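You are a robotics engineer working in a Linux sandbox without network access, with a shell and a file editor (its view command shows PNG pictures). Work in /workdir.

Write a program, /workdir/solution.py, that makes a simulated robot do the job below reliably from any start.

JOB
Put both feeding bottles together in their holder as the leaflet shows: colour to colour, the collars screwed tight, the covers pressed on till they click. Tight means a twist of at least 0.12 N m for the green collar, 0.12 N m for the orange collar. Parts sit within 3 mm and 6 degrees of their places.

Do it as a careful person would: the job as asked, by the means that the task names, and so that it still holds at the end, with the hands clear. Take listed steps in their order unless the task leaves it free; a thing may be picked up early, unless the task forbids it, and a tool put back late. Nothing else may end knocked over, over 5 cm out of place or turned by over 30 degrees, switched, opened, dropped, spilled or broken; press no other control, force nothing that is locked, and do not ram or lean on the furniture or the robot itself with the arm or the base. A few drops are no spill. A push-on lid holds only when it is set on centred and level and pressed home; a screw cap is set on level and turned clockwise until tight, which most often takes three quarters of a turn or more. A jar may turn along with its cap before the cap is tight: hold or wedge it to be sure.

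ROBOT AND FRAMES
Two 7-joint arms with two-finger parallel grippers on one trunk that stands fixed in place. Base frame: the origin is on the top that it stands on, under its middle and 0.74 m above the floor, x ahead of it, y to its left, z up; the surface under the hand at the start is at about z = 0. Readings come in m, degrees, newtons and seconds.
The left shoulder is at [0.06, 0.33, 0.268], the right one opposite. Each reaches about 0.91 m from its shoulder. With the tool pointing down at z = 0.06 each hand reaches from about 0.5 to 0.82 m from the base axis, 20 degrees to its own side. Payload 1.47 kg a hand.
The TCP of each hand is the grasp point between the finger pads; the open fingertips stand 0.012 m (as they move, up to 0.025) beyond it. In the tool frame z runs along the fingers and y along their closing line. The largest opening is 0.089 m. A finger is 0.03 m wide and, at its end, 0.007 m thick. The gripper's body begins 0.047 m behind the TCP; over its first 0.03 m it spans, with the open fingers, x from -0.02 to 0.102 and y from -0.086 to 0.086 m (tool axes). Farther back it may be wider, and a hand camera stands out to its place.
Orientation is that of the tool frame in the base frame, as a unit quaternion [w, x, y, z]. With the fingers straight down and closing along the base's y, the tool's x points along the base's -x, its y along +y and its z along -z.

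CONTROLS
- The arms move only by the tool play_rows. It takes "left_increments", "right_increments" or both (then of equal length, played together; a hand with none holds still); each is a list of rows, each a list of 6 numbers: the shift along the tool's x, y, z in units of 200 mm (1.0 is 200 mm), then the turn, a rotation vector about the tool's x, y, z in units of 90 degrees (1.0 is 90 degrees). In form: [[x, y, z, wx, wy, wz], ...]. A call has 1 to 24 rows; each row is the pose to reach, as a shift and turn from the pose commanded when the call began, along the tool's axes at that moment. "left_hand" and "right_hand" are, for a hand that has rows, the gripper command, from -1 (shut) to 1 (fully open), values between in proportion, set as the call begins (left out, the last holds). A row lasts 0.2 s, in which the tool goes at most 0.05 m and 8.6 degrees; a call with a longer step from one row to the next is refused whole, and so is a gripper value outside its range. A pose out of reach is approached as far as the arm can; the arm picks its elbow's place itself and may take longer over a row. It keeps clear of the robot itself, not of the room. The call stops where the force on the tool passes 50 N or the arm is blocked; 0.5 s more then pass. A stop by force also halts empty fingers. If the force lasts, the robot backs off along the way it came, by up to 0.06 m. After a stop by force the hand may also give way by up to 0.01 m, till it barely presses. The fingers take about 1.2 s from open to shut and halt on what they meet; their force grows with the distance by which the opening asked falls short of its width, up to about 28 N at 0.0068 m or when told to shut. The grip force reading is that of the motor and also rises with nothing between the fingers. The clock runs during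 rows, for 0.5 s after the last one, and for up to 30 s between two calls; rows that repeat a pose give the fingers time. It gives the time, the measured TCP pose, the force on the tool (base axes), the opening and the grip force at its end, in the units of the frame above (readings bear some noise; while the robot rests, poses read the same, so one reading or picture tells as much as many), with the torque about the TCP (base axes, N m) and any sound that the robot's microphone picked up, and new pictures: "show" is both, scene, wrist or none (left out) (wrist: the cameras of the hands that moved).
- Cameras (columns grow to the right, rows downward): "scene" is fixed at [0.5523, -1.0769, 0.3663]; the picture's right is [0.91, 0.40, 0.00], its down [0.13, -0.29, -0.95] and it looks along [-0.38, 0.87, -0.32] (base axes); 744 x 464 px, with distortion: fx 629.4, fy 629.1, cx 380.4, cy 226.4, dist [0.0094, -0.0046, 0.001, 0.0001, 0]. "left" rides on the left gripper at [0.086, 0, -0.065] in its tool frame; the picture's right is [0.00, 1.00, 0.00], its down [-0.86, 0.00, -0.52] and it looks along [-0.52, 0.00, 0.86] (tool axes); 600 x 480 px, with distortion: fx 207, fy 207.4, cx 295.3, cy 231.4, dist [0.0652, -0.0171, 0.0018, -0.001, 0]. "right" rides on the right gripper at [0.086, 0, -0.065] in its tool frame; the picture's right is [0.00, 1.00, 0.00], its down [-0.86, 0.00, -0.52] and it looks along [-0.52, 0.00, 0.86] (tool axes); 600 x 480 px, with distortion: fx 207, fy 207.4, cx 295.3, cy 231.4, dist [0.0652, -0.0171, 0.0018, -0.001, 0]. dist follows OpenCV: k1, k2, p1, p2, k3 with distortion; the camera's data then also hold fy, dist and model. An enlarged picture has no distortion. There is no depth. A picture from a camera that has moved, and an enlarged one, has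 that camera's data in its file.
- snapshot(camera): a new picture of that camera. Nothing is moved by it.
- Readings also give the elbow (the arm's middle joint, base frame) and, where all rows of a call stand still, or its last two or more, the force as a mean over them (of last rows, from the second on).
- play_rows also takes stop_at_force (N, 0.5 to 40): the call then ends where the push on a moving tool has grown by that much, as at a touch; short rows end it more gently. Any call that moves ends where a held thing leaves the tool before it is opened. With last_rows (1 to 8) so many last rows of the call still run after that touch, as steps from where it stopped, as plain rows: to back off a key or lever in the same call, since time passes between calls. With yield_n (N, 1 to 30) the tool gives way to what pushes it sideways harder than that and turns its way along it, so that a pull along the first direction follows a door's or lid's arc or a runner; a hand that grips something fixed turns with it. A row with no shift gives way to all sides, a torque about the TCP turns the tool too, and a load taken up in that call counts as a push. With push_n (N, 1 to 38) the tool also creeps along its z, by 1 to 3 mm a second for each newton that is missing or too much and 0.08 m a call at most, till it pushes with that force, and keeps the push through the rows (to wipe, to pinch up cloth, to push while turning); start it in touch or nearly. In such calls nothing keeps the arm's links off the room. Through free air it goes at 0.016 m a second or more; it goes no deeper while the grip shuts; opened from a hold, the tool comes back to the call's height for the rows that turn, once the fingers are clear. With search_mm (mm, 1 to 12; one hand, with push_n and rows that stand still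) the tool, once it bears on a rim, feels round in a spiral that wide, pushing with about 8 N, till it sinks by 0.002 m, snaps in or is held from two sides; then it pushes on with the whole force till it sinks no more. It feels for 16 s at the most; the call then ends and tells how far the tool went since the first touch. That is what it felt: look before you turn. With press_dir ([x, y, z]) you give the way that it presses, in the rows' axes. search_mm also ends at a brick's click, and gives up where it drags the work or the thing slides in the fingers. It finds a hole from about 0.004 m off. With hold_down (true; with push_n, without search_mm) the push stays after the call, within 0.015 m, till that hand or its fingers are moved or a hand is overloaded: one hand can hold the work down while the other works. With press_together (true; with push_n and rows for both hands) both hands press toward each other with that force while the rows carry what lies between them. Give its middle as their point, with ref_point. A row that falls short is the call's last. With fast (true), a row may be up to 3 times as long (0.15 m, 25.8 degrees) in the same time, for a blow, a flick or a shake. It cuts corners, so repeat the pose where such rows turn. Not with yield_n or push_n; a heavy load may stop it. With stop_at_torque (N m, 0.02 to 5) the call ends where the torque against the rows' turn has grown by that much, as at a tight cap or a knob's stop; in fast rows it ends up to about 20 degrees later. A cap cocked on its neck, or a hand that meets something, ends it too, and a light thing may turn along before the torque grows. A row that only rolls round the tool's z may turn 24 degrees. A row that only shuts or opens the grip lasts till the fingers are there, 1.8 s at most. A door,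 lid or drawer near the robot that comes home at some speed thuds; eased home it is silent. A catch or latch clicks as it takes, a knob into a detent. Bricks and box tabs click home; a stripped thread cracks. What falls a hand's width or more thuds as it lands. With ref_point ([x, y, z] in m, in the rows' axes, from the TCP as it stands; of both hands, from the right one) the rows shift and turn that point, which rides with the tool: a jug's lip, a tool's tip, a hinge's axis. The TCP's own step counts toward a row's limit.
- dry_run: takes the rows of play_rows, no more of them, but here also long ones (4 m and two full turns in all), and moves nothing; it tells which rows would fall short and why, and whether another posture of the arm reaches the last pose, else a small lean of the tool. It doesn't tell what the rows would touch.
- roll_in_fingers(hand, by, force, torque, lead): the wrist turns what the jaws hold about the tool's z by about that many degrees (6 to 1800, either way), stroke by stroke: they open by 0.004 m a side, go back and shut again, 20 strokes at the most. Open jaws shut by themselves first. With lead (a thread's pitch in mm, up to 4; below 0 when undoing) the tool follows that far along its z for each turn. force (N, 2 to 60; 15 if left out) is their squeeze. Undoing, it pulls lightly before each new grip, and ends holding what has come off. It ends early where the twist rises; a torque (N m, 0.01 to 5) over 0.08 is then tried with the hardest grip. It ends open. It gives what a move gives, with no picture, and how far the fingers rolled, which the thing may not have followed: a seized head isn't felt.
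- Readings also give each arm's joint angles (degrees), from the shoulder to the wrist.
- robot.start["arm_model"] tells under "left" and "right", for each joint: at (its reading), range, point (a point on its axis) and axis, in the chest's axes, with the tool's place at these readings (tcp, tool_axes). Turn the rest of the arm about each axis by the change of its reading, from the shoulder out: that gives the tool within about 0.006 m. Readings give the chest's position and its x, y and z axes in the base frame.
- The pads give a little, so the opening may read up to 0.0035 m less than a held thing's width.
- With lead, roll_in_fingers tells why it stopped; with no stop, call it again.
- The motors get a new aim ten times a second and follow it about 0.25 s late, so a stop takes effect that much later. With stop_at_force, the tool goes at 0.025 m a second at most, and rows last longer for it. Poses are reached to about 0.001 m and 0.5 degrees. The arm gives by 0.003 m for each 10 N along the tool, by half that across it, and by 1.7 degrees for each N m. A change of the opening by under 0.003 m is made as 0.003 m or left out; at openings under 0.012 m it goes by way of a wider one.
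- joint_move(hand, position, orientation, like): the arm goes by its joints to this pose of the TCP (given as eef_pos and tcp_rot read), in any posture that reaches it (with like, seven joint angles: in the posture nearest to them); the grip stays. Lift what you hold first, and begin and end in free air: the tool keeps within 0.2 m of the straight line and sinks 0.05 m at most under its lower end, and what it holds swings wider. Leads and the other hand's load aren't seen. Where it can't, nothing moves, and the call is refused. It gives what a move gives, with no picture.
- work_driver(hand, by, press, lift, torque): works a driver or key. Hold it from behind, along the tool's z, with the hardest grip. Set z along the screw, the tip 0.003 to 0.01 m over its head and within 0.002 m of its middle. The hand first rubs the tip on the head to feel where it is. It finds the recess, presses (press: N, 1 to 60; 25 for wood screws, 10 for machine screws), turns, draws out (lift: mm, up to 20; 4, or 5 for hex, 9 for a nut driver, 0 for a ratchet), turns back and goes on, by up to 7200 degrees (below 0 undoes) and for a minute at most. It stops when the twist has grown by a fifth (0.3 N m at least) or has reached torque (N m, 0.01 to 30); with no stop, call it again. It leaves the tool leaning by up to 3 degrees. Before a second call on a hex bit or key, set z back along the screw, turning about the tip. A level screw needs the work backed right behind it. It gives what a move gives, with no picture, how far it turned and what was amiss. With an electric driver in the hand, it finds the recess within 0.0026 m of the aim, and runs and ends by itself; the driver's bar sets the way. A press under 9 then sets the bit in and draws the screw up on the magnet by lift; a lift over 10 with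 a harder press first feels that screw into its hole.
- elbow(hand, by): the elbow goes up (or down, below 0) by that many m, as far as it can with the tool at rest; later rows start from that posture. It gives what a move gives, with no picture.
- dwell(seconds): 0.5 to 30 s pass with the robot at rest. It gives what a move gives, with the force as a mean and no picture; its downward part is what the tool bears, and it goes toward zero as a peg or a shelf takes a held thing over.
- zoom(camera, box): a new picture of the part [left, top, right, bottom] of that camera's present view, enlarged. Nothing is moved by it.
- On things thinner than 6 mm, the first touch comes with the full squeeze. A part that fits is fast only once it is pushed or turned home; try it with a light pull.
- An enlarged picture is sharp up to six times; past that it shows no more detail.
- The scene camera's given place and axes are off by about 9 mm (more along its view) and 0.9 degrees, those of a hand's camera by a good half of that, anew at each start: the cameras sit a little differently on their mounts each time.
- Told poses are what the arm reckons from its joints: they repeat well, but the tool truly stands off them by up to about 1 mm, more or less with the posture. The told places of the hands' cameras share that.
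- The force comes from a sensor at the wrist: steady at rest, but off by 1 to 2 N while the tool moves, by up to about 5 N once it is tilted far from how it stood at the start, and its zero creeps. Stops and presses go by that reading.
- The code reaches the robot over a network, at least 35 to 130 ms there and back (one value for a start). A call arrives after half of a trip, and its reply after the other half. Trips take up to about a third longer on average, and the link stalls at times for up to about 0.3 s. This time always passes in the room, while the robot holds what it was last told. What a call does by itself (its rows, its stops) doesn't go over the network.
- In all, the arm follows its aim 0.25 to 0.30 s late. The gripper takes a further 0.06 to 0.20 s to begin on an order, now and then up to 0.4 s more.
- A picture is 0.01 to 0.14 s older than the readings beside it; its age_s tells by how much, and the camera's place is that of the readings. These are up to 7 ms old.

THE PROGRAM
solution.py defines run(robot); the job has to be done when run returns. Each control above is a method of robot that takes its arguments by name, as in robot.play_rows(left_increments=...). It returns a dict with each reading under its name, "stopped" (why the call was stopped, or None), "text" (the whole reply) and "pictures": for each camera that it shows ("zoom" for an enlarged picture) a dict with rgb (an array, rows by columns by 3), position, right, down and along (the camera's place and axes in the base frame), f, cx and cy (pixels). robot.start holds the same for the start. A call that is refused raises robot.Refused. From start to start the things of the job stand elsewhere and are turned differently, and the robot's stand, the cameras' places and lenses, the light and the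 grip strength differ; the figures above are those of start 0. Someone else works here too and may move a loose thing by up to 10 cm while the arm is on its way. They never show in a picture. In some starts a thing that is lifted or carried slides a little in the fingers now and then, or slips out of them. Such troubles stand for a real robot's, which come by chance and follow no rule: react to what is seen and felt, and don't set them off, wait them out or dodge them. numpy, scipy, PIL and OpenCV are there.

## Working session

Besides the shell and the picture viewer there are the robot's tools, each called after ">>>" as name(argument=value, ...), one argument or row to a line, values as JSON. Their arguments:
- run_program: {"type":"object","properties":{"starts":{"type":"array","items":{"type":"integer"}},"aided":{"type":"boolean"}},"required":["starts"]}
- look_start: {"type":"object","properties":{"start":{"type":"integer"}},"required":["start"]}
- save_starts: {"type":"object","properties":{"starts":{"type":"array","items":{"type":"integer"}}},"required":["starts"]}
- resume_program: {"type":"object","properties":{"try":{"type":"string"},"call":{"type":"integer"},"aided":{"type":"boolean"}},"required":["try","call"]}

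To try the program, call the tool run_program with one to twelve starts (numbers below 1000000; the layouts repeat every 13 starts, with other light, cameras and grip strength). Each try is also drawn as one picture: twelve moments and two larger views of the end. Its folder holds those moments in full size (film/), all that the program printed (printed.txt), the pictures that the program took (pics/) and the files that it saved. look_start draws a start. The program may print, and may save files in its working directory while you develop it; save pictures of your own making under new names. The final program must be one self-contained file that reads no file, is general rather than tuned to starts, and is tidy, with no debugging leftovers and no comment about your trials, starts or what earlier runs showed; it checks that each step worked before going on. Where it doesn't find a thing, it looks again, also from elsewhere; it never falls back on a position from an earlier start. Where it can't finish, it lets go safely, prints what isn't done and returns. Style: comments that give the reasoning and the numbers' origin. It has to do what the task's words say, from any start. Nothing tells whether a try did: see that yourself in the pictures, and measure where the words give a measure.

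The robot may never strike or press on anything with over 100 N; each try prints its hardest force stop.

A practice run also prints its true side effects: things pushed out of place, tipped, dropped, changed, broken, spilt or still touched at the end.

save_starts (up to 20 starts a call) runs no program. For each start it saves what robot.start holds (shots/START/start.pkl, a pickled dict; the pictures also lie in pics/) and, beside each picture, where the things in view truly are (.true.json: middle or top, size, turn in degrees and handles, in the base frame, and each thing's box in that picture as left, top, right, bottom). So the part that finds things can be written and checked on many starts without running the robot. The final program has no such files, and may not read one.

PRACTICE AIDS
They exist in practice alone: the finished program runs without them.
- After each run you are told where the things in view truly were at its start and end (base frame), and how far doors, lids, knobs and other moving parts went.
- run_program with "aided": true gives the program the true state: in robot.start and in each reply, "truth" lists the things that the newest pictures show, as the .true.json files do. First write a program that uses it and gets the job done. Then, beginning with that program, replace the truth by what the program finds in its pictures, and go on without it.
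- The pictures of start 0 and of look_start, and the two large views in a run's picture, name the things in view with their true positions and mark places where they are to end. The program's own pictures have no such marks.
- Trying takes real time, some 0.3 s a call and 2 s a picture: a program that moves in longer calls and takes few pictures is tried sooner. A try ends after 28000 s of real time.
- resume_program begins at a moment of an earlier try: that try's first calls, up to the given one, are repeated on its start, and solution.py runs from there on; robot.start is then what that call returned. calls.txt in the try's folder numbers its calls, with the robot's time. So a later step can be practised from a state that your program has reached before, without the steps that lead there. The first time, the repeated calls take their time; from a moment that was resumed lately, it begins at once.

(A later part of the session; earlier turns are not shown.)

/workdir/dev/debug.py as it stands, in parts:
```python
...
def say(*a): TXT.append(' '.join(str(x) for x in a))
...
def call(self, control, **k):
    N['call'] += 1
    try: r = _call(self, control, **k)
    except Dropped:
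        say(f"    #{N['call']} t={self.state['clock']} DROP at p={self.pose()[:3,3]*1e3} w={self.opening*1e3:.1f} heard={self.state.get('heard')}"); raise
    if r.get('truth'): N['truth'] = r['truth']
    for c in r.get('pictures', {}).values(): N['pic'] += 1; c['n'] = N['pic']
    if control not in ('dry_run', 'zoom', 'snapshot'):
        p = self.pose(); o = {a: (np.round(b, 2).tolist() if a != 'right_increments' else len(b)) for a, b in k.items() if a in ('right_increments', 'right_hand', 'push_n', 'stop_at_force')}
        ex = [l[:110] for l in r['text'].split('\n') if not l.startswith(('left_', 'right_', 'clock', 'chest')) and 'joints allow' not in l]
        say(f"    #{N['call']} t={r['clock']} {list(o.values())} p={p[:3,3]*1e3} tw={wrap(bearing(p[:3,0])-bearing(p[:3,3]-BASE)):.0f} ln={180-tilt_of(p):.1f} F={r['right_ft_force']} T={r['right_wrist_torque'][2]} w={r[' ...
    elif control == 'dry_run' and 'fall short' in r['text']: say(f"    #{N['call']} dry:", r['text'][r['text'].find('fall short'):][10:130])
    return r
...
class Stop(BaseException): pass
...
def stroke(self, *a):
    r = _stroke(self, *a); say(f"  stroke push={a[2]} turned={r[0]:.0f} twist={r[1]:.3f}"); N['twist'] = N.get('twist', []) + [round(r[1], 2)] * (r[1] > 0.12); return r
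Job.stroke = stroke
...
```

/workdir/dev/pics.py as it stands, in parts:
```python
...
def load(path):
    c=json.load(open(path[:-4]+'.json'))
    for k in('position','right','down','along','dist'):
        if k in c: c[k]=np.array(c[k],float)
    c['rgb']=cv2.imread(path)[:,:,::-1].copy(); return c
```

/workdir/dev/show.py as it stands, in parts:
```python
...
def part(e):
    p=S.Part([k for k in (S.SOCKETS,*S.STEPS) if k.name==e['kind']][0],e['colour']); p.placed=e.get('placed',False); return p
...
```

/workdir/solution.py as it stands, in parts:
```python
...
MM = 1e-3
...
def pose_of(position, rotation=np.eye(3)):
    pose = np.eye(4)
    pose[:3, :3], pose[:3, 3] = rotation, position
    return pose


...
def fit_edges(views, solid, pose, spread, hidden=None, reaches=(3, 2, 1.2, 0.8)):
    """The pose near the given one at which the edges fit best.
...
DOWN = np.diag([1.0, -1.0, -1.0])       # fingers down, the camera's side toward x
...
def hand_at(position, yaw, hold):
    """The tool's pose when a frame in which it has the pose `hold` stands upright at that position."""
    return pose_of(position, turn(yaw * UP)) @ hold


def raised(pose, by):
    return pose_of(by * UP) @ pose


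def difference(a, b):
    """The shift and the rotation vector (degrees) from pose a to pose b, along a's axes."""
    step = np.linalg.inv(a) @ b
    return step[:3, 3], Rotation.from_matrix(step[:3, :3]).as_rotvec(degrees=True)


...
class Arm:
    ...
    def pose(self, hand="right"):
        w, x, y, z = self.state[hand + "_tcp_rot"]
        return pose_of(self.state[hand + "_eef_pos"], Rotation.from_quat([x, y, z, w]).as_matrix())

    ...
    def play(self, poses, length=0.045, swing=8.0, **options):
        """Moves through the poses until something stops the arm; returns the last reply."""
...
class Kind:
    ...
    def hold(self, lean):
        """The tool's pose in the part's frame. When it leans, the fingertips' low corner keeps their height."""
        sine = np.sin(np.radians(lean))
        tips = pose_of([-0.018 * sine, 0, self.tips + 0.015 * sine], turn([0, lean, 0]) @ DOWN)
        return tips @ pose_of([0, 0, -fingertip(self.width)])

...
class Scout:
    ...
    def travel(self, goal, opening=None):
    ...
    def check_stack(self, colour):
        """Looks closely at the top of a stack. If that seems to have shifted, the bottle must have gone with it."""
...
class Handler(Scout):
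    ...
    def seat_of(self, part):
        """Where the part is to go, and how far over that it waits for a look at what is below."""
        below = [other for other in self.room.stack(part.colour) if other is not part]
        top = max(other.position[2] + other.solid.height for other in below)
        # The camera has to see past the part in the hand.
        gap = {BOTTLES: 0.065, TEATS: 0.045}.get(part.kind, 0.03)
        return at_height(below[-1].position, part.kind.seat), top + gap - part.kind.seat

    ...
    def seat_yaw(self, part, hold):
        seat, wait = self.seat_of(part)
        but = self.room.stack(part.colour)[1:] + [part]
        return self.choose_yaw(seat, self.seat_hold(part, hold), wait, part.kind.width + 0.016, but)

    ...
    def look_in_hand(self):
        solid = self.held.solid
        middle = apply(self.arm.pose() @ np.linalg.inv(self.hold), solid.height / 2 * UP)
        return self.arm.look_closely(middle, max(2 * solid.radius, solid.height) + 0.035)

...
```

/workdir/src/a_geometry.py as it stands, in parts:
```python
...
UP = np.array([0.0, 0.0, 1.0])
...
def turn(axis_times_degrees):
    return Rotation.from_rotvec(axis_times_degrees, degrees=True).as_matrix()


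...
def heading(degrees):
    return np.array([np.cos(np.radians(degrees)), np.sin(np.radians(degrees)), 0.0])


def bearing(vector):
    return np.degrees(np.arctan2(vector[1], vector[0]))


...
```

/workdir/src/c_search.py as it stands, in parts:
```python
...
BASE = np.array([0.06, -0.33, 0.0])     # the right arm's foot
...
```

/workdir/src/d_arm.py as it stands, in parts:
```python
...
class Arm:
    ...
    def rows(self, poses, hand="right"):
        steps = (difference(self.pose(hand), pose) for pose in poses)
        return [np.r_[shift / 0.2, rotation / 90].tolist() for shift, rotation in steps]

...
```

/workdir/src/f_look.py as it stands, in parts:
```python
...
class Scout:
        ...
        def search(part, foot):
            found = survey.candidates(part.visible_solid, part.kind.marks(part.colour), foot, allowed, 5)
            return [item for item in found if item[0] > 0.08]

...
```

```bash
cd /workdir; grep -v "dry:" runs/020_start46/log.txt | cut -c1-230 | awk '/pick_standing/ && !f {f=1} f' | head -60; grep -n -B6 -A22 "DROP" runs/020_start42/log.txt | grep -v dry: | cut -c1-220 | grep -vE "^[0-9]+-    #[0-9]+ t=[0-9.]+ \[[0-9]+, 1.0\]"
```

```text
pick_standing green bottle #31
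    #56 t=51.8 [13, 0.62] p=[188.  -80.  165.1] tw=-45 ln=4.9 F=[0.2, -0.1, -0.1] T=-0.01 w=72.0 g=0.0  
  measure green bottle pic12 moved=[ 0.6 -0.3] score=0.70 err=[-0.   0.6  0. ] tilt=0
    #58 t=53.0 [2] p=[190.3 -78.6 146.6] tw=-45 ln=5.1 F=[0.2, -0.1, -0.1] T=-0.01 w=72.0 g=0.0  
    #59 t=56.4 [14, 6] p=[190.8 -79.3  79.6] tw=-45 ln=5.1 F=[0.3, 0.3, -0.1] T=0.0 w=72.0 g=0.0  
  measure green bottle pic13 moved=[ 0.  -0.2] score=0.72 err=[-0.   0.5  0. ] tilt=0
    #61 t=58.5 [1, -1.0] p=[190.8 -79.4  79.5] tw=-45 ln=5.0 F=[0.2, 0.3, 0.4] T=0.0 w=50.8 g=26.7  
put green bottle #62
    #64 t=62.1 [13] p=[ 169.5 -255.8  178.3] tw=-0 ln=4.9 F=[0.3, 0.0, -0.4] T=0.0 w=50.8 g=27.4  
  measure socket of the green bottle pic15 moved=[ 2.8 -6.2] score=0.61 err=[-0.3  0.   0. ] tilt=0
  hold pic16 slide=0.0 s=0.58 free=[ 0.  0. -0.] [ 0. -0. -0.] s=0.58 exact=True  true-mine middle (tool) [1.9 1.4 0.8] tilt 0
    #67 t=64.3 [3] p=[ 172.8 -262.1  116.9] tw=3 ln=5.3 F=[0.5, -0.2, -0.5] T=-0.01 w=50.8 g=27.2  
    #68 t=65.8 [6, 14] p=[ 173.3 -262.9  107.8] tw=4 ln=5.1 F=[-0.4, -0.2, 0.6] T=-0.01 w=50.8 g=26.9 ['stopped in row 5 (right hand): the force on the tool changed by as much as was asked; the commanded pose now l'] 
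    #69 t=67.0 [5, 14] p=[ 173.2 -262.7  107.3] tw=4 ln=5.0 F=[0.2, 0.1, -0.6] T=0.0 w=50.4 g=26.8 ['stopped in row 3 (right hand): the force on the tool changed by as much as was asked; the commanded pose now l'] 
    #70 t=68.2 [5, 14] p=[ 173.3 -262.7  107.4] tw=4 ln=5.1 F=[-0.4, 0.0, 0.4] T=0.01 w=50.4 g=26.0 ['stopped in row 3 (right hand): the force on the tool changed by as much as was asked; the commanded pose now l'] 
    #71 t=69.4 [3] p=[ 173.1 -262.1  178.1] tw=3 ln=4.8 F=[0.1, 0.2, -0.7] T=-0.01 w=50.4 g=26.4  
  TROUBLE the green bottle caught 20 mm above its seat
set_down green bottle #71
    #73 t=72.2 [8] p=[ 234.6 -135.2  113.6] tw=0 ln=5.3 F=[0.0, -0.2, -0.6] T=0.0 w=50.4 g=26.9  
    #74 t=73.2 [2] p=[ 235.9 -135.1   98.1] tw=0 ln=4.8 F=[0.1, -0.1, -0.6] T=-0.01 w=50.4 g=26.5  
    #75 t=75.2 [5, 4] p=[ 235.1 -135.3   78.8] tw=-0 ln=4.8 F=[0.0, -0.2, 0.4] T=0.0 w=50.4 g=26.3 ['stopped in row 5 (right hand): the force on the tool changed by as much as was asked; the commanded pose now l'] 
    #76 t=76.6 [1, 0.67] p=[ 235.  -135.3   78.8] tw=-0 ln=4.8 F=[0.0, 0.1, -0.2] T=0.0 w=74.4 g=0.0  
    #77 t=78.2 [5] p=[ 235.6 -134.7  179.3] tw=-0 ln=4.5 F=[0.6, 0.3, -0.1] T=-0.01 w=74.4 g=0.1  
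    #79 t=80.1 [6, 1.0] p=[ 233.9 -136.9  236.6] tw=70 ln=0.4 F=[0.1, 0.0, -0.1] T=-0.01 w=88.4 g=0.0  
    #82 t=83.1 [11, 1.0] p=[ 233.5 -136.6  237.2] tw=-70 ln=0.3 F=[0.1, 0.3, -0.3] T=-0.01 w=88.4 g=0.1  
  inspect green bottle pics[17, 18] at [ 233.7 -136.9   77.4] -> mid [ 234.5 -135.7   57. ] tilt 0 to 50 s=0.65 8s true [ 234. -136.   56.] tilt 0
pick_standing green bottle #83
    #94 t=94.4 [6, 0.62] p=[ 234.8 -135.6  165.5] tw=0 ln=4.9 F=[0.0, -0.1, -0.1] T=-0.01 w=72.4 g=0.1  
  measure green bottle pic19 moved=[ 0.1 -0. ] score=0.72 err=[0.6 0.3 0. ] tilt=0
    #96 t=95.6 [2] p=[ 235.1 -136.3  146.7] tw=0 ln=5.0 F=[0.0, 0.2, -0.2] T=-0.01 w=72.4 g=0.0  
    #97 t=99.0 [14, 6] p=[ 234.7 -134.7   78.8] tw=-0 ln=4.9 F=[0.1, 0.0, -0.2] T=0.0 w=72.4 g=0.1  
  measure green bottle pic20 moved=[-0.  -0.3] score=0.68 err=[ 0.6 -0.1  0. ] tilt=0
    #99 t=101.1 [1, -1.0] p=[ 234.8 -134.5   79.6] tw=-0 ln=4.9 F=[0.0, 0.1, 0.2] T=-0.01 w=50.4 g=27.3  
put green bottle #100
    #102 t=104.3 [11] p=[ 173.4 -262.6  178.6] tw=0 ln=5.2 F=[0.1, 0.3, -0.4] T=0.0 w=50.4 g=27.3  
  measure socket of the green bottle pic22 moved=[ 0.  -0.5] score=0.56 err=[-1.3  0.5  0. ] tilt=0
  hold pic23 slide=6.5 s=0.53 free=[ 1.4 -0.1 -4.6] [-0.1  0.2  0. ] s=0.61 exact=True  true-mine middle (tool) [ 2.7  0.7 -1.7] tilt 0
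    #105 t=106.2 [3] p=[ 173.6 -261.7  124.7] tw=-0 ln=4.6 F=[0.5, -0.1, -0.7] T=-0.01 w=50.4 g=27.3  
    #106 t=107.7 [7, 14] p=[ 173.9 -262.   116.1] tw=-0 ln=4.7 F=[-0.8, -0.8, 1.9] T=-0.01 w=50.4 g=27.7 ['stopped in row 5 (right hand): the force on the tool changed by as much as was asked; the commanded pose now l'] 
    #107 t=109.0 [5, 14] p=[ 173.6 -262.9  114.5] tw=1 ln=5.1 F=[-0.3, -0.5, 0.8] T=-0.01 w=50.4 g=27.0 ['stopped in row 3 (right hand): the force on the tool changed by as much as was asked; the commanded pose now l'] 
    #108 t=110.1 [5, 14] p=[ 173.7 -262.8  114.3] tw=0 ln=5.4 F=[-0.2, -0.6, 0.7] T=-0.01 w=50.4 g=27.3 ['stopped in row 3 (right hand): the force on the tool changed by as much as was asked; the commanded pose now l'] 
    #109 t=111.3 [3] p=[ 172.2 -262.2  185.2] tw=-0 ln=4.9 F=[0.0, 0.3, -0.7] T=-0.01 w=50.4 g=27.2  
  TROUBLE the green bottle caught 21 mm above its seat
set_down green bottle #109
    #111 t=114.5 [10] p=[ 236.4 -135.5  121.1] tw=-0 ln=4.8 F=[0.3, 0.0, -0.4] T=-0.01 w=50.4 g=27.1  
    #112 t=115.5 [2] p=[ 235.6 -134.6  103.8] tw=-0 ln=4.8 F=[0.1, 0.0, -0.5] T=-0.01 w=50.4 g=27.6  
    #113 t=117.2 [4, 4] p=[ 235.8 -134.6   87.8] tw=-0 ln=4.9 F=[0.2, -0.1, 0.4] T=-0.01 w=50.0 g=27.4 ['stopped in row 4 (right hand): the force on the tool changed by as much as was asked; the commanded pose now l'] 
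    #114 t=118.6 [1, 0.66] p=[ 235.7 -134.8   87.6] tw=-0 ln=5.3 F=[0.3, 0.1, -0.2] T=-0.01 w=73.6 g=0.1  
    #115 t=120.0 [4] p=[ 234.8 -135.3  187.3] tw=-0 ln=5.2 F=[0.1, 0.2, -0.2] T=0.0 w=73.6 g=0.1  
    #117 t=121.9 [6, 1.0] p=[ 234.7 -136.6  239.4] tw=70 ln=0.3 F=[-0.1, 0.0, -0.2] T=-0.01 w=88.4 g=0.1  
    #120 t=124.9 [11, 1.0] p=[ 233.6 -136.   240. ] tw=-70 ln=0.3 F=[0.1, 0.1, 0.1] T=-0.01 w=88.4 g=0.0  
  inspect green bottle pics[24, 25] at [ 234.2 -136.4   79.6] -> mid [ 236.5 -134.    56.7] tilt 0 to 33 s=0.64 8s true [ 236. -134.   56.] tilt 0
pick_standing green bottle #121
    #132 t=136.0 [6, 0.62] p=[ 237.2 -133.5  165.8] tw=-0 ln=5.1 F=[0.2, 0.1, -0.1] T=-0.01 w=72.4 g=0.0  
  measure green bottle pic26 moved=[-0.1 -0. ] score=0.72 err=[ 0.3 -0.1  0. ] tilt=0
    #134 t=137.2 [2] p=[ 236.4 -134.7  146.2] tw=-0 ln=4.8 F=[0.2, -0.1, -0.2] T=-0.01 w=72.4 g=0.1  
    #135 t=140.6 [14, 6] p=[ 236.3 -132.8   79.5] tw=-0 ln=5.1 F=[0.3, 0.1, -0.1] T=-0.01 w=72.4 g=0.0  
  measure green bottle pic27 moved=[ 0.3 -0.4] score=0.69 err=[ 0.6 -0.4  0. ] tilt=0
    #137 t=142.9 [1, -1.0] p=[ 236.1 -133.    79.3] tw=-0 ln=5.0 F=[0.1, -0.1, 0.2] T=-0.01 w=50.0 g=27.6  
put green bottle #138
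120-    #145 t=144.0 [1, -0.48] p=[ 292.2 -520.5   28.5] tw=0 ln=0.2 F=[0.1, 0.2, -0.1] T=0.0 w=23.5 g=2.5  
121-put teat of the orange bottle #146
122-    #148 t=147.2 [12] p=[ 263.5 -326.1  206.7] tw=-0 ln=0.3 F=[0.4, 0.1, -0.2] T=0.0 w=23.5 g=2.6  
123-  measure vent tube of the orange bottle pic45 moved=[0. 0.] score=0.62 err=[ 0.5 -0.5  0. ] tilt=0
124-  hold pic46 slide=0.0 s=0.80 free=[0.1 0.  0.2] [ 0.   0.5 -0. ] s=0.80 exact=True  true-mine middle (tool) [ 1.2 -0.2 -0.7] tilt 1
125-    #151 t=148.8 [3] p=[ 264.7 -325.7  166.7] tw=-1 ln=0.6 F=[-0.2, 0.2, -0.2] T=0.0 w=23.5 g=2.4  
126:    #152 t=149.9 DROP at p=[ 264.8 -326.8  158.7] w=24.1 heard=None
127-  TROUBLE the part slipped out of the fingers
128-    #153 t=151.1 [1, 0.1] p=[ 264.6 -326.8  158.7] tw=-0 ln=0.6 F=[0.1, 0.3, -0.4] T=0.01 w=48.7 g=0.1  
129-look_round  #153
130-    #154 t=152.8 [5] p=[ 264.9 -326.7  340.2] tw=-0 ln=0.7 F=[0.5, -0.1, -0.4] T=0.0 w=48.7 g=0.1  
131-    #155 t=155.5 [] p=[ 386.5 -482.4  359.6] tw=-0 ln=0.2 F=[0.2, -0.2, 0.0] T=0.01 w=48.7 g=0.0  
137-  found ['socg [182, -253]', 'soco [263, -326]', 'colg [16, -168]', 'colo [389, -590]', 'covg [162, -48]', 'covo [478, -510]'] missing ['teat of the orange bottle']
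138-search_for teat of the orange bottle #165
141-  inspect teat of the orange bottle pics[52, 53] at [ 136. -492.   20.] -> mid [ 146.2 -479.9   16.7] tilt 104 to 45 s=0.14 4s true [ 263. -326.  144.] tilt 0
144-  inspect teat of the orange bottle pics[54, 55] at [ 108. -468.   10.] -> mid [ 118.4 -454.6   19.7] tilt 99 to 45 s=0.14 3s true [ 263. -326.  144.] tilt 0
```

```bash
cd /workdir; cat > dev/build.sh <<'EOF'
#!/bin/bash
cd /workdir; cat src/[a-z]_*.py > solution.py
if [ "$1" != final ]; then cat dev/debug.py >> solution.py; [ -n "$2" ] && cat $2 >> solution.py; [ -n "$1" ] && echo "DEV.update($1)" >> solution.py; fi
python3 -c "exec(open('solution.py').read())" && wc -l solution.py
EOF
sed -i 's/\[round(r\[1\], 2)\] \* (r\[1\] > 0.12)/[round(r[1], 2)] * bool(r[1] > 0.12)/' dev/debug.py
cat > dev/x1.py <<'EOF'
def exp(self, part):
    arm = self.arm
    yaw = self.seat_yaw(part, self.hold); seat, wait = self.seat_of(part)
    self.travel(raised(hand_at(seat, yaw, self.hold), wait))
    self.check_stack(part.colour)
    v = self.look_in_hand(); p0 = v.tool @ np.linalg.inv(self.hold)
    p1 = fit_edges([v], part.solid, p0, [0.003, 0.003, 0.0, 0, 0, 0]); say('  inhand xy', difference(p0, p1)[0] * 1e3)
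    p1 = fit_edges([v], part.solid, p0, [0.003, 0.003, 0.003, 2, 2, 0]); say('  inhand all', difference(p0, p1)[0] * 1e3, difference(p0, p1)[1], 'hold rot', Rotation.from_matrix(self.hold[:3,:3] @ DOWN).as_rotvec(degrees=True))
    seat = self.seat_of(part)[0]; goal = hand_at(seat, yaw, self.hold)
    for mode, off in (('y', (0, 0)), ('y', (2, 0)), ('y', (-2, 0)), ('y', (0, 2)), ('y', (0, -2)), ('s', (2.5, 0)), ('s', (-2.5, 0)), ('s', (0, 2.5)), ('s', (0, -2.5))):
        g = pose_of(np.r_[off, 0] * MM) @ goal
        say('EXP', mode, off, 'goal', g[:3, 3] * 1e3)
        arm.play([raised(g, 0.034)], length=0.02)
        if mode == 'y':
            arm.play([raised(g, 0.002)], length=0.004, yield_n=1.5, stop_at_force=15)
        else:
            arm.play([raised(g, 0.002)], length=0.005, stop_at_force=6)
            if arm.pose()[2, 3] > g[2, 3] + 0.01:
                r = arm.call('play_rows', right_increments=[[0] * 6] * 10, push_n=8, search_mm=4, press_dir=(-arm.pose()[2, :3]).tolist()); say(r['text'][:400])
        arm.play([raised(arm.pose(), g[2, 3] + 0.036 - arm.pose()[2, 3])], length=0.02)
    raise Stop('exp')
EOF
python3 -c "
import pickle; print(list(pickle.load(open('runs/020_start46/states.pkl','rb'))))"
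sed -i "s/if a in ('right_increments', 'right_hand', 'push_n', 'stop_at_force')/if a in ('right_increments', 'right_hand', 'push_n', 'stop_at_force', 'yield_n', 'search_mm')/" dev/debug.py
dev/build.sh "resume=('020_start46', 62), hook=exp" dev/x1.py; sed -n 60,64p runs/020_start46/calls.txt
```

```text
[31, 62, 71, 77, 100, 109, 115, 138, 159, 165, 188]
1737 solution.py
60 56.5 s zoom
61 58.5 s play_rows
62 58.6 s zoom
63 58.8 s dry_run
64 62.1 s play_rows
```

>>> resume_program(
  try="020_start46",
  call=62,
  aided=true,
)

```text
start 46: the program ran to its end; ended at 136 s after 35 calls; force stops 0; side effects: wj bottle green is still touched; picture: runs/021_start46/film.png
truly, at the start (base frame, m): bottle holder middle [0.217, -0.294, 0.017], turned -34.0 degrees; green feeding bottle middle [0.19, -0.08, 0.056], turned -60.0 degrees; vent tube middle [0.324, -0.225, 0.059], turned -32.0 degrees; teat middle [0.111, -0.152, 0.021], turned -20.0 degrees; orange feeding bottle middle [0.399, -0.371, 0.056], turned -65.0 degrees; vent tube middle [0.384, -0.262, 0.059], turned -32.0 degrees; teat middle [0.37, -0.442, 0.021], turned -56.0 degrees; green collar middle [0.034, -0.118, 0.011], turned 45.0 degrees; green teat cover middle [0.127, -0.009, 0.023], turned 21.0 degrees; orange collar middle [0.337, -0.563, 0.011], turned 63.0 degrees; orange teat cover middle [0.489, -0.555, 0.023], turned 18.0 degrees; feeding bottle leaflet middle [0.537, -0.149, 0.133], turned -56.0 degrees; drying stand middle [0.354, -0.243, 0.022], turned -32.0 degrees
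truly, at the end (base frame, m): bottle holder middle [0.217, -0.294, 0.017], turned -34.0 degrees; green feeding bottle middle [0.172, -0.266, 0.1], turned -43.0 degrees; vent tube middle [0.324, -0.225, 0.059], turned -32.0 degrees; teat middle [0.111, -0.152, 0.021], turned -20.0 degrees; orange feeding bottle middle [0.399, -0.371, 0.056], turned -65.0 degrees; vent tube middle [0.384, -0.262, 0.059], turned -32.0 degrees; teat middle [0.37, -0.442, 0.021], turned -56.0 degrees; green collar middle [0.034, -0.118, 0.011], turned 45.0 degrees; green teat cover middle [0.127, -0.009, 0.023], turned 21.0 degrees; orange collar middle [0.337, -0.563, 0.011], turned 63.0 degrees; orange teat cover middle [0.489, -0.555, 0.023], turned 18.0 degrees; drying stand middle [0.354, -0.243, 0.022], turned -32.0 degrees; feeding bottle leaflet middle [0.537, -0.149, 0.133], turned -56.0 degrees
EXC Stop('exp')
calls 97 pics 2 cpu 0s 161MB twists [] troubles: []
```

```bash
cd /workdir; cut -c1-330 runs/021_start46/log.txt | head -70
```

```text
    #64 t=62.1 [13] p=[ 169.9 -256.2  177.7] tw=-0 ln=5.2 F=[0.2, 0.1, -0.1] T=-0.01 w=50.8 g=27.0  
  measure socket of the green bottle pic1 moved=[ 2.7 -5.7] score=0.61 err=[-0.4  0.6  0. ] tilt=0
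  inhand xy [ 0.   0.1 -0. ]
  inhand all [0.2 0.1 0.1] [-0. -0. -0.] hold rot [-0.2  5.   0. ]
EXP y (0, 0) goal [ 172.7 -261.5   87.4]
    #67 t=63.7 [3] p=[ 173.6 -261.5  121.4] tw=3 ln=4.7 F=[0.2, 0.2, -0.4] T=0.0 w=50.8 g=27.2  
    #68 t=64.5 [8, 1.5, 15] p=[ 173.3 -261.   119.6] tw=3 ln=4.7 F=[0.0, 0.1, -0.7] T=-0.01 w=50.8 g=26.6 ["right hand out of reach, approached as far as the arm can: row 1 (row 1: the arm would meet the robot's body; "] 
    #69 t=65.3 [1] p=[ 172.9 -261.1  123.3] tw=3 ln=4.7 F=[0.0, 0.3, -0.8] T=0.0 w=50.8 g=27.0  
EXP y (2, 0) goal [ 174.7 -261.5   87.4]
    #70 t=66.1 [1] p=[ 174.3 -261.8  121.6] tw=3 ln=5.0 F=[0.2, 0.3, -0.9] T=0.0 w=50.8 g=27.5  
    #71 t=67.2 [9, 1.5, 15] p=[ 174.9 -261.5  116.9] tw=3 ln=5.0 F=[0.2, -0.1, -0.6] T=0.0 w=50.8 g=26.7 ["right hand out of reach, approached as far as the arm can: row 2 (row 2: the arm would meet the robot's body; "] 
    #72 t=68.0 [1] p=[ 175.  -261.6  123.3] tw=3 ln=5.0 F=[0.2, 0.0, -0.6] T=-0.01 w=50.8 g=26.6  
EXP y (-2, 0) goal [ 170.7 -261.5   87.4]
    #73 t=68.8 [1] p=[ 170.6 -261.4  121.2] tw=2 ln=5.3 F=[0.2, 0.0, -0.5] T=0.0 w=50.8 g=26.9  
    #74 t=69.6 [8, 1.5, 15] p=[ 170.5 -261.3  119.2] tw=2 ln=5.1 F=[0.0, 0.2, -0.7] T=-0.01 w=50.8 g=27.0 ["right hand out of reach, approached as far as the arm can: row 1 (row 1: the arm would meet the robot's body; "] 
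    #75 t=70.4 [1] p=[ 170.8 -261.4  123.2] tw=2 ln=5.3 F=[0.1, 0.1, -0.9] T=-0.01 w=50.8 g=26.5  
EXP y (0, 2) goal [ 172.7 -259.5   87.4]
    #76 t=71.2 [1] p=[ 172.7 -259.8  121.7] tw=3 ln=4.7 F=[0.2, 0.1, -0.5] T=-0.01 w=50.8 g=27.1  
    #77 t=72.3 [9, 1.5, 15] p=[ 173.  -259.7  117.4] tw=2 ln=4.9 F=[0.2, 0.1, -0.6] T=-0.01 w=50.8 g=27.3 ["right hand out of reach, approached as far as the arm can: row 2 (row 2: the arm would meet the robot's body; "] 
    #78 t=73.1 [1] p=[ 173.  -259.8  123.6] tw=2 ln=4.7 F=[0.2, 0.0, -0.7] T=-0.01 w=50.8 g=26.8  
EXP y (0, -2) goal [ 172.7 -263.5   87.4]
    #79 t=73.9 [1] p=[ 172.6 -263.8  120.7] tw=3 ln=5.0 F=[0.1, 0.2, -0.6] T=0.0 w=50.8 g=27.0  
    #80 t=74.7 [8, 1.5, 15] p=[ 172.3 -263.7  118.6] tw=3 ln=5.0 F=[0.1, 0.1, -0.6] T=-0.01 w=50.8 g=27.2 ["right hand out of reach, approached as far as the arm can: row 1 (row 1: the arm would meet the robot's body; "] 
    #81 t=75.5 [1] p=[ 172.3 -263.1  123.9] tw=3 ln=5.0 F=[0.2, 0.0, -0.7] T=-0.01 w=50.8 g=27.1  
EXP s (2.5, 0) goal [ 175.2 -261.5   87.4]
    #82 t=76.4 [1] p=[ 175.  -261.1  121.3] tw=3 ln=5.3 F=[0.1, 0.1, -0.6] T=0.0 w=50.8 g=26.9  
    #83 t=77.4 [7, 6] p=[ 174.7 -261.1  119.3] tw=3 ln=5.3 F=[0.2, 0.2, -0.5] T=0.0 w=50.8 g=27.0 ["right hand out of reach, approached as far as the arm can: row 2 (row 2: the arm would meet the robot's body; "] 
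    #84 t=90.0 [10, 8, 4] p=[ 175.  -261.3  115.7] tw=3 ln=5.3 F=[0.2, 0.2, -0.7] T=-0.01 w=50.8 g=26.9 ['right hand out of reach, approached as far as the arm can: row 1, 2, 3, 4, 5, 6, 7, 8, 9, 10 (row 1: the arm w'] 
clock: 90.0
left_eef_pos: [0.3293, 0.2501, 0.4197]
left_tcp_rot: [0.0, 0.0, 1.0, 0.0]
left_ft_force: [0.4, -0.3, 0.0]
left_mean force: [0.33, -0.18, -0.05]
left_wrist_torque: [0.04, 0.06, 0.0]
left_width: 0.0888
left_grip_force: 0.0
left_joint angles: [18.6, -34.5, -1.3, 116.0, -0.7, 98.5, -162.5]
left_elbow: [-0.0559, 0.3699, 0.5388]
right_eef_pos: [0.175, -0.2613, 0.1157]
right_tcp_rot: [0.016, 
    #85 t=90.8 [1] p=[ 175.6 -261.3  123.4] tw=3 ln=5.1 F=[-0.1, 0.1, -0.7] T=-0.01 w=50.8 g=27.5  
EXP s (-2.5, 0) goal [ 170.2 -261.5   87.4]
    #86 t=91.6 [1] p=[ 169.9 -261.9  120.8] tw=2 ln=5.1 F=[0.3, 0.0, -0.7] T=-0.01 w=50.8 g=26.2  
    #87 t=92.5 [7, 6] p=[ 170.  -261.8  120.9] tw=2 ln=5.3 F=[0.2, 0.1, -0.4] T=0.0 w=50.8 g=26.2 ["right hand out of reach, approached as far as the arm can: row 1 (row 1: the arm would meet the robot's body; "] 
    #88 t=105.1 [10, 8, 4] p=[ 170.  -261.4  119.4] tw=2 ln=5.3 F=[0.2, 0.1, -0.6] T=-0.01 w=50.8 g=26.9 ['right hand out of reach, approached as far as the arm can: row 1, 2, 3, 4, 5, 6, 7, 8, 9, 10 (row 1: the arm w'] 
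clock: 105.1
left_eef_pos: [0.3293, 0.2501, 0.4197]
left_tcp_rot: [0.0, 0.0, 1.0, 0.0]
left_ft_force: [0.4, -0.1, -0.2]
left_mean force: [0.4, -0.15, -0.11]
left_wrist_torque: [0.02, 0.07, 0.0]
left_width: 0.0888
left_grip_force: 0.0
left_joint angles: [18.6, -34.5, -1.3, 116.0, -0.7, 98.5, -162.5]
left_elbow: [-0.0559, 0.3699, 0.5388]
right_eef_pos: [0.17, -0.2614, 0.1194]
right_tcp_rot: [0.016, 
    #89 t=105.9 [1] p=[ 170.  -261.4  123.5] tw=2 ln=5.2 F=[0.2, 0.0, -0.8] T=-0.01 w=50.8 g=27.0  
EXP s (0, 2.5) goal [ 172.7 -259.    87.4]
    #90 t=106.7 [1] p=[ 172.4 -259.1  121.1] tw=2 ln=5.0 F=[-0.3, -0.5, -0.7] T=-0.01 w=50.8 g=26.7  
    #91 t=107.5 [7, 6] p=[ 172.6 -259.2  121.6] tw=2 ln=4.9 F=[0.1, -0.1, -0.7] T=-0.01 w=50.8 g=27.1 ["right hand out of reach, approached as far as the arm can: row 1 (row 1: the arm would meet the robot's body; "] 
    #92 t=120.2 [10, 8, 4] p=[ 172.9 -259.1  118.1] tw=2 ln=4.9 F=[0.3, 0.1, -0.6] T=-0.01 w=50.8 g=26.7 ['right hand out of reach, approached as far as the arm can: row 2, 3, 4, 5, 6, 7, 8, 9, 10 (row 2: the arm woul'] 
clock: 120.2
left_eef_pos: [0.3293, 0.2501, 0.4197]
left_tcp_rot: [0.0, 0.0, 1.0, 0.0]
left_ft_force: [0.6, 0.1, 0.0]
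left_mean force: [0.34, -0.14, -0.11]
left_wrist_torque: [-0.01, 0.1, 0.01]
left_width: 0.0888
left_grip_force: 0.0
```

```bash
cd /workdir; cat > dev/x1.py <<'EOF'
import re
def exp(self, part):
    arm = self.arm
    yaw = self.seat_yaw(part, self.hold); seat, wait = self.seat_of(part)
    self.travel(raised(hand_at(seat, yaw, self.hold), wait))
    say(arm.state['right_joint angles'], arm.state['right_elbow'])
    side = bearing(seat - BASE)
    zs = np.arange(0.22, 0.015, -0.01)
    for tw in (0, 45, -45):
      for lean in (0, 5, 10, 15, 20):
        for r in (0.11, 0.12, 0.13, 0.14, 0.15, 0.16):
            poses = [pose_of(BASE + r * heading(side) + z * UP, turn((side + tw) * UP) @ turn([0, lean, 0]) @ DOWN) for z in zs]
            t = arm.robot.dry_run(right_increments=arm.rows(poses))['text']
            m = re.search(r'fall short: row ([\d, ]+)\((.*?);', t)
            bad = [int(x) - 1 for x in m.group(1).split(',')] if m else []
            say(f"tw{tw} lean{lean} r{r*1e3:.0f}", ''.join('x' if i in bad else '.' for i in range(len(zs))), m.group(2)[7:30] if m else '')
            if not bad: break
    raise Stop('exp')
EOF
dev/build.sh "resume=('020_start46', 62), hook=exp" dev/x1.py; grep -E "^6[3-9] " runs/020_start46/calls.txt | cut -c1-200
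```

```text
1734 solution.py
63 58.8 s dry_run
64 62.1 s play_rows
65 62.1 s zoom
66 62.3 s zoom
67 64.3 s play_rows
68 65.8 s play_rows
69 67.0 s play_rows
```

>>> resume_program(
  try="020_start46",
  call=62,
)

```text
start 46: the program ran to its end; ended at 68 s after 64 calls; force stops 0; side effects: wj bottle green is still touched; picture: runs/022_start46/film.png
truly, at the start (base frame, m): bottle holder middle [0.217, -0.294, 0.017], turned -34.0 degrees; green feeding bottle middle [0.19, -0.08, 0.056], turned -60.0 degrees; vent tube middle [0.324, -0.225, 0.059], turned -32.0 degrees; teat middle [0.111, -0.152, 0.021], turned -20.0 degrees; orange feeding bottle middle [0.399, -0.371, 0.056], turned -65.0 degrees; vent tube middle [0.384, -0.262, 0.059], turned -32.0 degrees; teat middle [0.37, -0.442, 0.021], turned -56.0 degrees; green collar middle [0.034, -0.118, 0.011], turned 45.0 degrees; green teat cover middle [0.127, -0.009, 0.023], turned 21.0 degrees; orange collar middle [0.337, -0.563, 0.011], turned 63.0 degrees; orange teat cover middle [0.489, -0.555, 0.023], turned 18.0 degrees; feeding bottle leaflet middle [0.537, -0.149, 0.133], turned -56.0 degrees; drying stand middle [0.354, -0.243, 0.022], turned -32.0 degrees
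truly, at the end (base frame, m): bottle holder middle [0.217, -0.294, 0.017], turned -34.0 degrees; green feeding bottle middle [0.17, -0.257, 0.154], turned -44.0 degrees; vent tube middle [0.324, -0.225, 0.059], turned -32.0 degrees; teat middle [0.111, -0.152, 0.021], turned -20.0 degrees; orange feeding bottle middle [0.399, -0.371, 0.056], turned -65.0 degrees; vent tube middle [0.384, -0.262, 0.059], turned -32.0 degrees; teat middle [0.37, -0.442, 0.021], turned -56.0 degrees; green collar middle [0.034, -0.118, 0.011], turned 45.0 degrees; green teat cover middle [0.127, -0.009, 0.023], turned 21.0 degrees; orange collar middle [0.337, -0.563, 0.011], turned 63.0 degrees; orange teat cover middle [0.489, -0.555, 0.023], turned 18.0 degrees; drying stand middle [0.354, -0.243, 0.022], turned -32.0 degrees; feeding bottle leaflet middle [0.537, -0.149, 0.133], turned -56.0 degrees
EXC Stop('exp')
calls 64 pics 0 cpu 0s 104MB twists [] troubles: []
```

```bash
cd /workdir; cut -c1-130 runs/022_start46/log.txt | head -90
```

```text
    #64 t=62.1 [13] p=[ 170.6 -256.1  177.8] tw=0 ln=5.1 F=[0.2, -0.1, -0.6] T=-0.01 w=50.8 g=27.0  
[31.6, -75.2, 1.5, 172.0, 1.5, 88.4, -2.0] [-0.1709, -0.4702, 0.393]
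tw0 lean0 r110 xxxxxxxxxxxxxxxxxxxxx the arm would meet the 
tw0 lean0 r120 ..xxxxxxxxxxxxxxxxxxx the arm would meet the 
tw0 lean0 r130 ............xxxxxxxxx  joint 2, 4 at its end 
tw0 lean0 r140 .............xxxxxxxx  joint 2, 4 at its end 
tw0 lean0 r150 ..............xxxxxxx  joint 2, 4 at its end 
tw0 lean0 r160 ................xxxxx  joint 2, 4 at its end 
tw0 lean5 r110 ..xxxxxxxxxxxxxxxxxxx the arm would meet the 
tw0 lean5 r120 ..............xxxxxxx  joint 2, 4 at its end 
tw0 lean5 r130 ...............xxxxxx  joint 2, 4 at its end 
tw0 lean5 r140 .................xxxx  joint 2, 4 at its end 
tw0 lean5 r150 ...................xx  the arm would meet the
tw0 lean5 r160 ..................... 
tw0 lean10 r110 ...........xxxxxxxxxx  the arm would meet the
tw0 lean10 r120 ..................xxx  the arm would meet the
tw0 lean10 r130 ....................x  the arm would meet the
tw0 lean10 r140 ..................... 
tw0 lean15 r110 ..................... 
tw0 lean20 r110 ..................... 
tw45 lean0 r110 xxxxxxxxxxxxxxxxxxxxx the arm would meet the 
tw45 lean0 r120 ....x.xx...xxxxxxxxxx the arm would meet the 
tw45 lean0 r130 ............xxxxxxxxx  joint 2, 4 at its end 
tw45 lean0 r140 .............xxxxxxxx  joint 2, 4 at its end 
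tw45 lean0 r150 ..............xxxxxxx  joint 2, 4 at its end 
tw45 lean0 r160 ................xxxxx  joint 2, 4 at its end 
tw45 lean5 r110 .xxxxxxxxxxxxxxxxxxxx the arm would meet the 
tw45 lean5 r120 .............xxxxxxxx  joint 2, 4 at its end 
tw45 lean5 r130 ..............xxxxxxx  joint 2, 4 at its end 
tw45 lean5 r140 ................xxxxx  joint 2, 4 at its end 
tw45 lean5 r150 ..................xxx  joint 2, 4 at its end 
tw45 lean5 r160 ....................x  the arm would meet the
tw45 lean10 r110 ...xxxxxxxxxxxxxxxxxx the arm would meet the 
tw45 lean10 r120 ................xxxxx  joint 2, 4 at its end 
tw45 lean10 r130 ..................xxx  joint 2, 4 at its end 
tw45 lean10 r140 ....................x  the arm would meet the
tw45 lean10 r150 ..................... 
tw45 lean15 r110 ............xxxxxxxxx  the arm would meet the
tw45 lean15 r120 ....................x  the arm would meet the
tw45 lean15 r130 ..................... 
tw45 lean20 r110 ............xxxxxxxxx  the arm would meet the
tw45 lean20 r120 ..................... 
tw-45 lean0 r110 xxxxxxxxxxxxxxxxxxxxx the arm would meet the 
tw-45 lean0 r120 ........xxxxxxxxxxxxx the arm would meet the 
tw-45 lean0 r130 ............xxxxxxxxx  joint 2, 4 at its end 
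tw-45 lean0 r140 .............xxxxxxxx  joint 2, 4 at its end 
tw-45 lean0 r150 ..............xxxxxxx  joint 2, 4 at its end 
tw-45 lean0 r160 ................xxxxx  joint 2, 4 at its end 
tw-45 lean5 r110 .xxxxxxxxxxxxxxxxxxxx the arm would meet the 
tw-45 lean5 r120 .............xxxxxxxx  joint 2, 4 at its end 
tw-45 lean5 r130 ..............xxxxxxx  joint 2, 4 at its end 
tw-45 lean5 r140 ................xxxxx  joint 2, 4 at its end 
tw-45 lean5 r150 ..................xxx  joint 2, 4 at its end 
tw-45 lean5 r160 ....................x  the arm would meet the
tw-45 lean10 r110 ............xxxxxxxxx  the arm would meet the
tw-45 lean10 r120 ................xxxxx  joint 2, 4 at its end 
tw-45 lean10 r130 .................xxxx  joint 2, 4 at its end 
tw-45 lean10 r140 ...................xx  the arm would meet the
tw-45 lean10 r150 ..................... 
tw-45 lean15 r110 ............xxxxxxxxx  the arm would meet the
tw-45 lean15 r120 ...................xx  the arm would meet the
tw-45 lean15 r130 ..................... 
tw-45 lean20 r110 ............xxxxxxxxx  the arm would meet the
tw-45 lean20 r120 ..................... 
Traceback (most recent call last):
  File "solution.py", line 1708, in run
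    job.work()
    ~~~~~~~~^^
  File "solution.py", line 1571, in work
    self.advance(part)
    ~~~~~~~~~~~~^^^^^^
  File "solution.py", line 1685, in advance
    if DEV.get('hook') and DEV['hook'](self, part): return
                           ~~~~~~~~~~~^^^^^^^^^^^^
  File "solution.py", line 1733, in exp
    raise Stop('exp')
<run_path>.Stop: exp
```

```bash
cd /workdir; cat > dev/x1.py <<'EOF'
import re
def exp(self, part):
    arm = self.arm
    yaw = self.seat_yaw(part, self.hold); seat, wait = self.seat_of(part)
    self.travel(raised(hand_at(seat, yaw, self.hold), wait))
    self.check_stack(part.colour)
    seat = self.seat_of(part)[0]; g = hand_at(seat, yaw, self.hold)
    say(robot_model(arm))
    for h in (0.06, 0.045, 0.038, 0.034, 0.031, 0.028):
        r = arm.play([raised(g, h)], length=0.02); say('    J', r['right_joint angles'], r['right_elbow'], [l for l in r['text'].split('\n') if 'reach' in l])
    t = arm.robot.dry_run(right_increments=arm.rows([raised(g, h) for h in np.arange(0.028, 0, -0.003)]))['text']; say(t[:600])
    r = arm.play([raised(g, 0.002)], length=0.004, stop_at_force=6); say('    J', r['right_joint angles'], r['right_elbow'], [l for l in r['text'].split('\n') if 'reach' in l])
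    r = arm.play([raised(g, 0.028)], length=0.02)
    r = arm.play([raised(g, 0.002)], length=0.004, yield_n=1.5, stop_at_force=15); say('    J', r['right_joint angles'], r['right_elbow'], [l for l in r['text'].split('\n') if 'reach' in l])
    raise Stop('exp')
def robot_model(arm):
    return pickle.load(open('/workdir/shots/0/start.pkl', 'rb'))['arm_model']['right']
EOF
ls shots | head -3; dev/build.sh "resume=('020_start46', 62), hook=exp" dev/x1.py
```

```text
0
1
10
1733 solution.py
```

>>> resume_program(
  try="020_start46",
  call=62,
)

```text
start 46: the program ran to its end; ended at 70 s after 13 calls; force stops 0; side effects: wj bottle green is still touched; picture: runs/023_start46/film.png
truly, at the start (base frame, m): bottle holder middle [0.217, -0.294, 0.017], turned -34.0 degrees; green feeding bottle middle [0.19, -0.08, 0.056], turned -60.0 degrees; vent tube middle [0.324, -0.225, 0.059], turned -32.0 degrees; teat middle [0.111, -0.152, 0.021], turned -20.0 degrees; orange feeding bottle middle [0.399, -0.371, 0.056], turned -65.0 degrees; vent tube middle [0.384, -0.262, 0.059], turned -32.0 degrees; teat middle [0.37, -0.442, 0.021], turned -56.0 degrees; green collar middle [0.034, -0.118, 0.011], turned 45.0 degrees; green teat cover middle [0.127, -0.009, 0.023], turned 21.0 degrees; orange collar middle [0.337, -0.563, 0.011], turned 63.0 degrees; orange teat cover middle [0.489, -0.555, 0.023], turned 18.0 degrees; feeding bottle leaflet middle [0.537, -0.149, 0.133], turned -56.0 degrees; drying stand middle [0.354, -0.243, 0.022], turned -32.0 degrees
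truly, at the end (base frame, m): bottle holder middle [0.217, -0.294, 0.017], turned -34.0 degrees; green feeding bottle middle [0.172, -0.264, 0.095], turned -44.0 degrees; vent tube middle [0.324, -0.225, 0.059], turned -32.0 degrees; teat middle [0.111, -0.152, 0.021], turned -20.0 degrees; orange feeding bottle middle [0.399, -0.371, 0.056], turned -65.0 degrees; vent tube middle [0.384, -0.262, 0.059], turned -32.0 degrees; teat middle [0.37, -0.442, 0.021], turned -56.0 degrees; green collar middle [0.034, -0.118, 0.011], turned 45.0 degrees; green teat cover middle [0.127, -0.009, 0.023], turned 21.0 degrees; orange collar middle [0.337, -0.563, 0.011], turned 63.0 degrees; orange teat cover middle [0.489, -0.555, 0.023], turned 18.0 degrees; drying stand middle [0.354, -0.243, 0.022], turned -32.0 degrees; feeding bottle leaflet middle [0.537, -0.149, 0.133], turned -56.0 degrees
EXC Stop('exp')
calls 74 pics 1 cpu 0s 138MB twists [] troubles: []
```

```bash
cd /workdir; cut -c1-1200 runs/023_start46/log.txt | head -30
```

```text
    #64 t=62.1 [13] p=[ 170.3 -255.9  178.6] tw=0 ln=5.2 F=[0.3, 0.1, -0.6] T=-0.01 w=50.8 g=27.0  
  measure socket of the green bottle pic1 moved=[ 2.7 -6.1] score=0.62 
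{'at': [-60.82, -21.0, 31.29, 124.25, 11.25, 74.22, 145.67], 'range': [[-175.0, 175.0], [-116.0, 118.0], [-175.0, 175.0], [-3.0, 181.0], [-175.0, 175.0], [-95.0, 178.0], [-175.0, 175.0]], 'point': [[0.06, -0.33, 0.0], [0.06, -0.33, 0.0], [0.0088, -0.2383, 0.2736], [0.053, -0.2616, 0.2897], [0.3507, -0.4467, 0.2696], [0.3507, -0.4467, 0.2696], [0.4135, -0.4895, 0.1725]], 'axis': [[0.0, 0.0, 1.0], [0.8731, 0.4875, 0.0], [-0.1747, 0.3129, 0.9336], [0.5098, 0.8399, -0.1861], [0.7946, -0.5426, -0.2723], [0.5644, 0.8255, 0.0017], [0.0007, 0.0016, -1.0]], 'slides': [False, False, False, False, False, False, False], 'tcp': [0.4136, -0.4892, 0.0227], 'tool_axes': [[-1.0, 0.0005, -0.0007], [0.0005, 1.0, 0.0016], [0.0007, 0.0016, -1.0]]}
    #66 t=63.3 [2] p=[ 173.4 -261.9  146.5] tw=3 ln=4.7 F=[0.1, 0.0, -0.7] T=0.0 w=50.8 g=26.6  
    J [30.8, -77.2, 0.7, 177.6, 0.4, 84.4, -3.1] [-0.176, -0.47, 0.3839] []
    #67 t=64.2 [1] p=[ 172.1 -261.9  132.8] tw=3 ln=4.6 F=[0.1, 0.2, -0.6] T=-0.01 w=50.8 g=27.0  
    J [30.9, -78.1, 0.9, 180.0, 0.6, 82.7, -3.0] [-0.1769, -0.471, 0.3799] []
    #68 t=65.0 [1] p=[ 172.5 -261.6  125.7] tw=3 ln=5.4 F=[0.2, 0.0, -0.6] T=-0.01 w=50.8 g=27.0  
    J [31.2, -76.2, 1.4, 180.6, 0.7, 80.9, -2.7] [-0.1729, -0.4701, 0.3887] []
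    #69 t=65.8 [1] p=[ 173.4 -262.3  121.3] tw=3 ln=5.1 F=[0.0, 0.0, -0.5] T=0.0 w=50.8 g=27.5  
    J [17.8, -78.4, 17.3, 181.1, 15.7, 82.2, -16.3] [-0.2081, -0.3999, 0.376] []
    #70 t=66.6 [1] p=[ 172.6 -262.2  119.4] tw=3 ln=5.1 F=[0.3, 0.1, -0.5] T=0.0 w=50.8 g=26.7  
    J [13.6, -79.9, 22.7, 181.0, 20.9, 83.7, -20.6] [-0.2171, -0.3758, 0.3671] []
    #71 t=67.5 [1] p=[ 172.7 -262.2  119.4] tw=3 ln=5.1 F=[0.4, 0.0, -0.5] T=-0.01 w=50.8 g=26.9 ["right hand out of reach, approached as far as the arm can: row 1 (row 1: the arm would meet the robot's body; "] 
    J [13.6, -79.9, 22.7, 181.0, 20.8, 83.7, -20.5] [-0.2171, -0.3758, 0.3671] ["right hand out of reach, approached as far as the arm can: row 1 (row 1: the arm would meet the robot's body; short by 0.004 m and 0.0 degrees)"]
right hand would fall short: row 1, 2, 3, 4, 5, 6, 7, 8, 9, 10 (row 1: the arm would meet the robot's body; short by 0.004 m and 0.0 degrees; another posture of the arm reaches the last pose)
    #72 t=68.4 [8, 6] p=[ 172.6 -262.2  119.4] tw=3 ln=5.1 F=[0.3, 0.1, -0.5] T=0.0 w=50.8 g=26.6 ["right hand out of reach, approached as far as the arm can: row 1 (row 1: the arm would meet the robot's body; "] 
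    J [13.6, -79.9, 22.7, 181.0, 20.8, 83.7, -20.5] [-0.2171, -0.3758, 0.3671] ["right hand out of reach, approached as far as the arm can: row 1 (row 1: the arm would meet the robot's body; short by 0.004 m and 0.0 degrees)"]
    #73 t=69.2 [1] p=[ 172.6 -262.2  119.4] tw=3 ln=5.1 F=[0.2, 0.1, -0.5] T=0.0 w=50.8 g=26.7 ["right hand out of reach, approached as far as the arm can: row 1 (row 1: the arm would meet the robot's body; "] 
    #74 t=70.0 [8, 1.5, 15] p=[ 172.7 -262.4  118.9] tw=3 ln=5.1 F=[0.2, 0.2, -0.5] T=-0.01 w=50.8 g=27.1 ["right hand out of reach, approached as far as the arm can: row 1 (row 1: the arm would meet the robot's body; "] 
    J [12.3, -80.4, 24.3, 181.0, 22.3, 84.1, -21.8] [-0.219, -0.369, 0.3639] ["right hand out of reach, approached as far as the arm can: row 1 (row 1: the arm would meet the robot's body; short by 0.003 m and 0.0 degrees)"]
Traceback (most recent call last):
  File "solution.py", line 1708, in run
    job.work()
    ~~~~~~~~^^
  File "solution.py", line 1571, in work
    self.advance(part)
    ~~~~~~~~~~~~^^^^^^
  File "solution.py", line 1685, in advance
    if DEV.get('hook') and DEV['hook'](self, part): return
```

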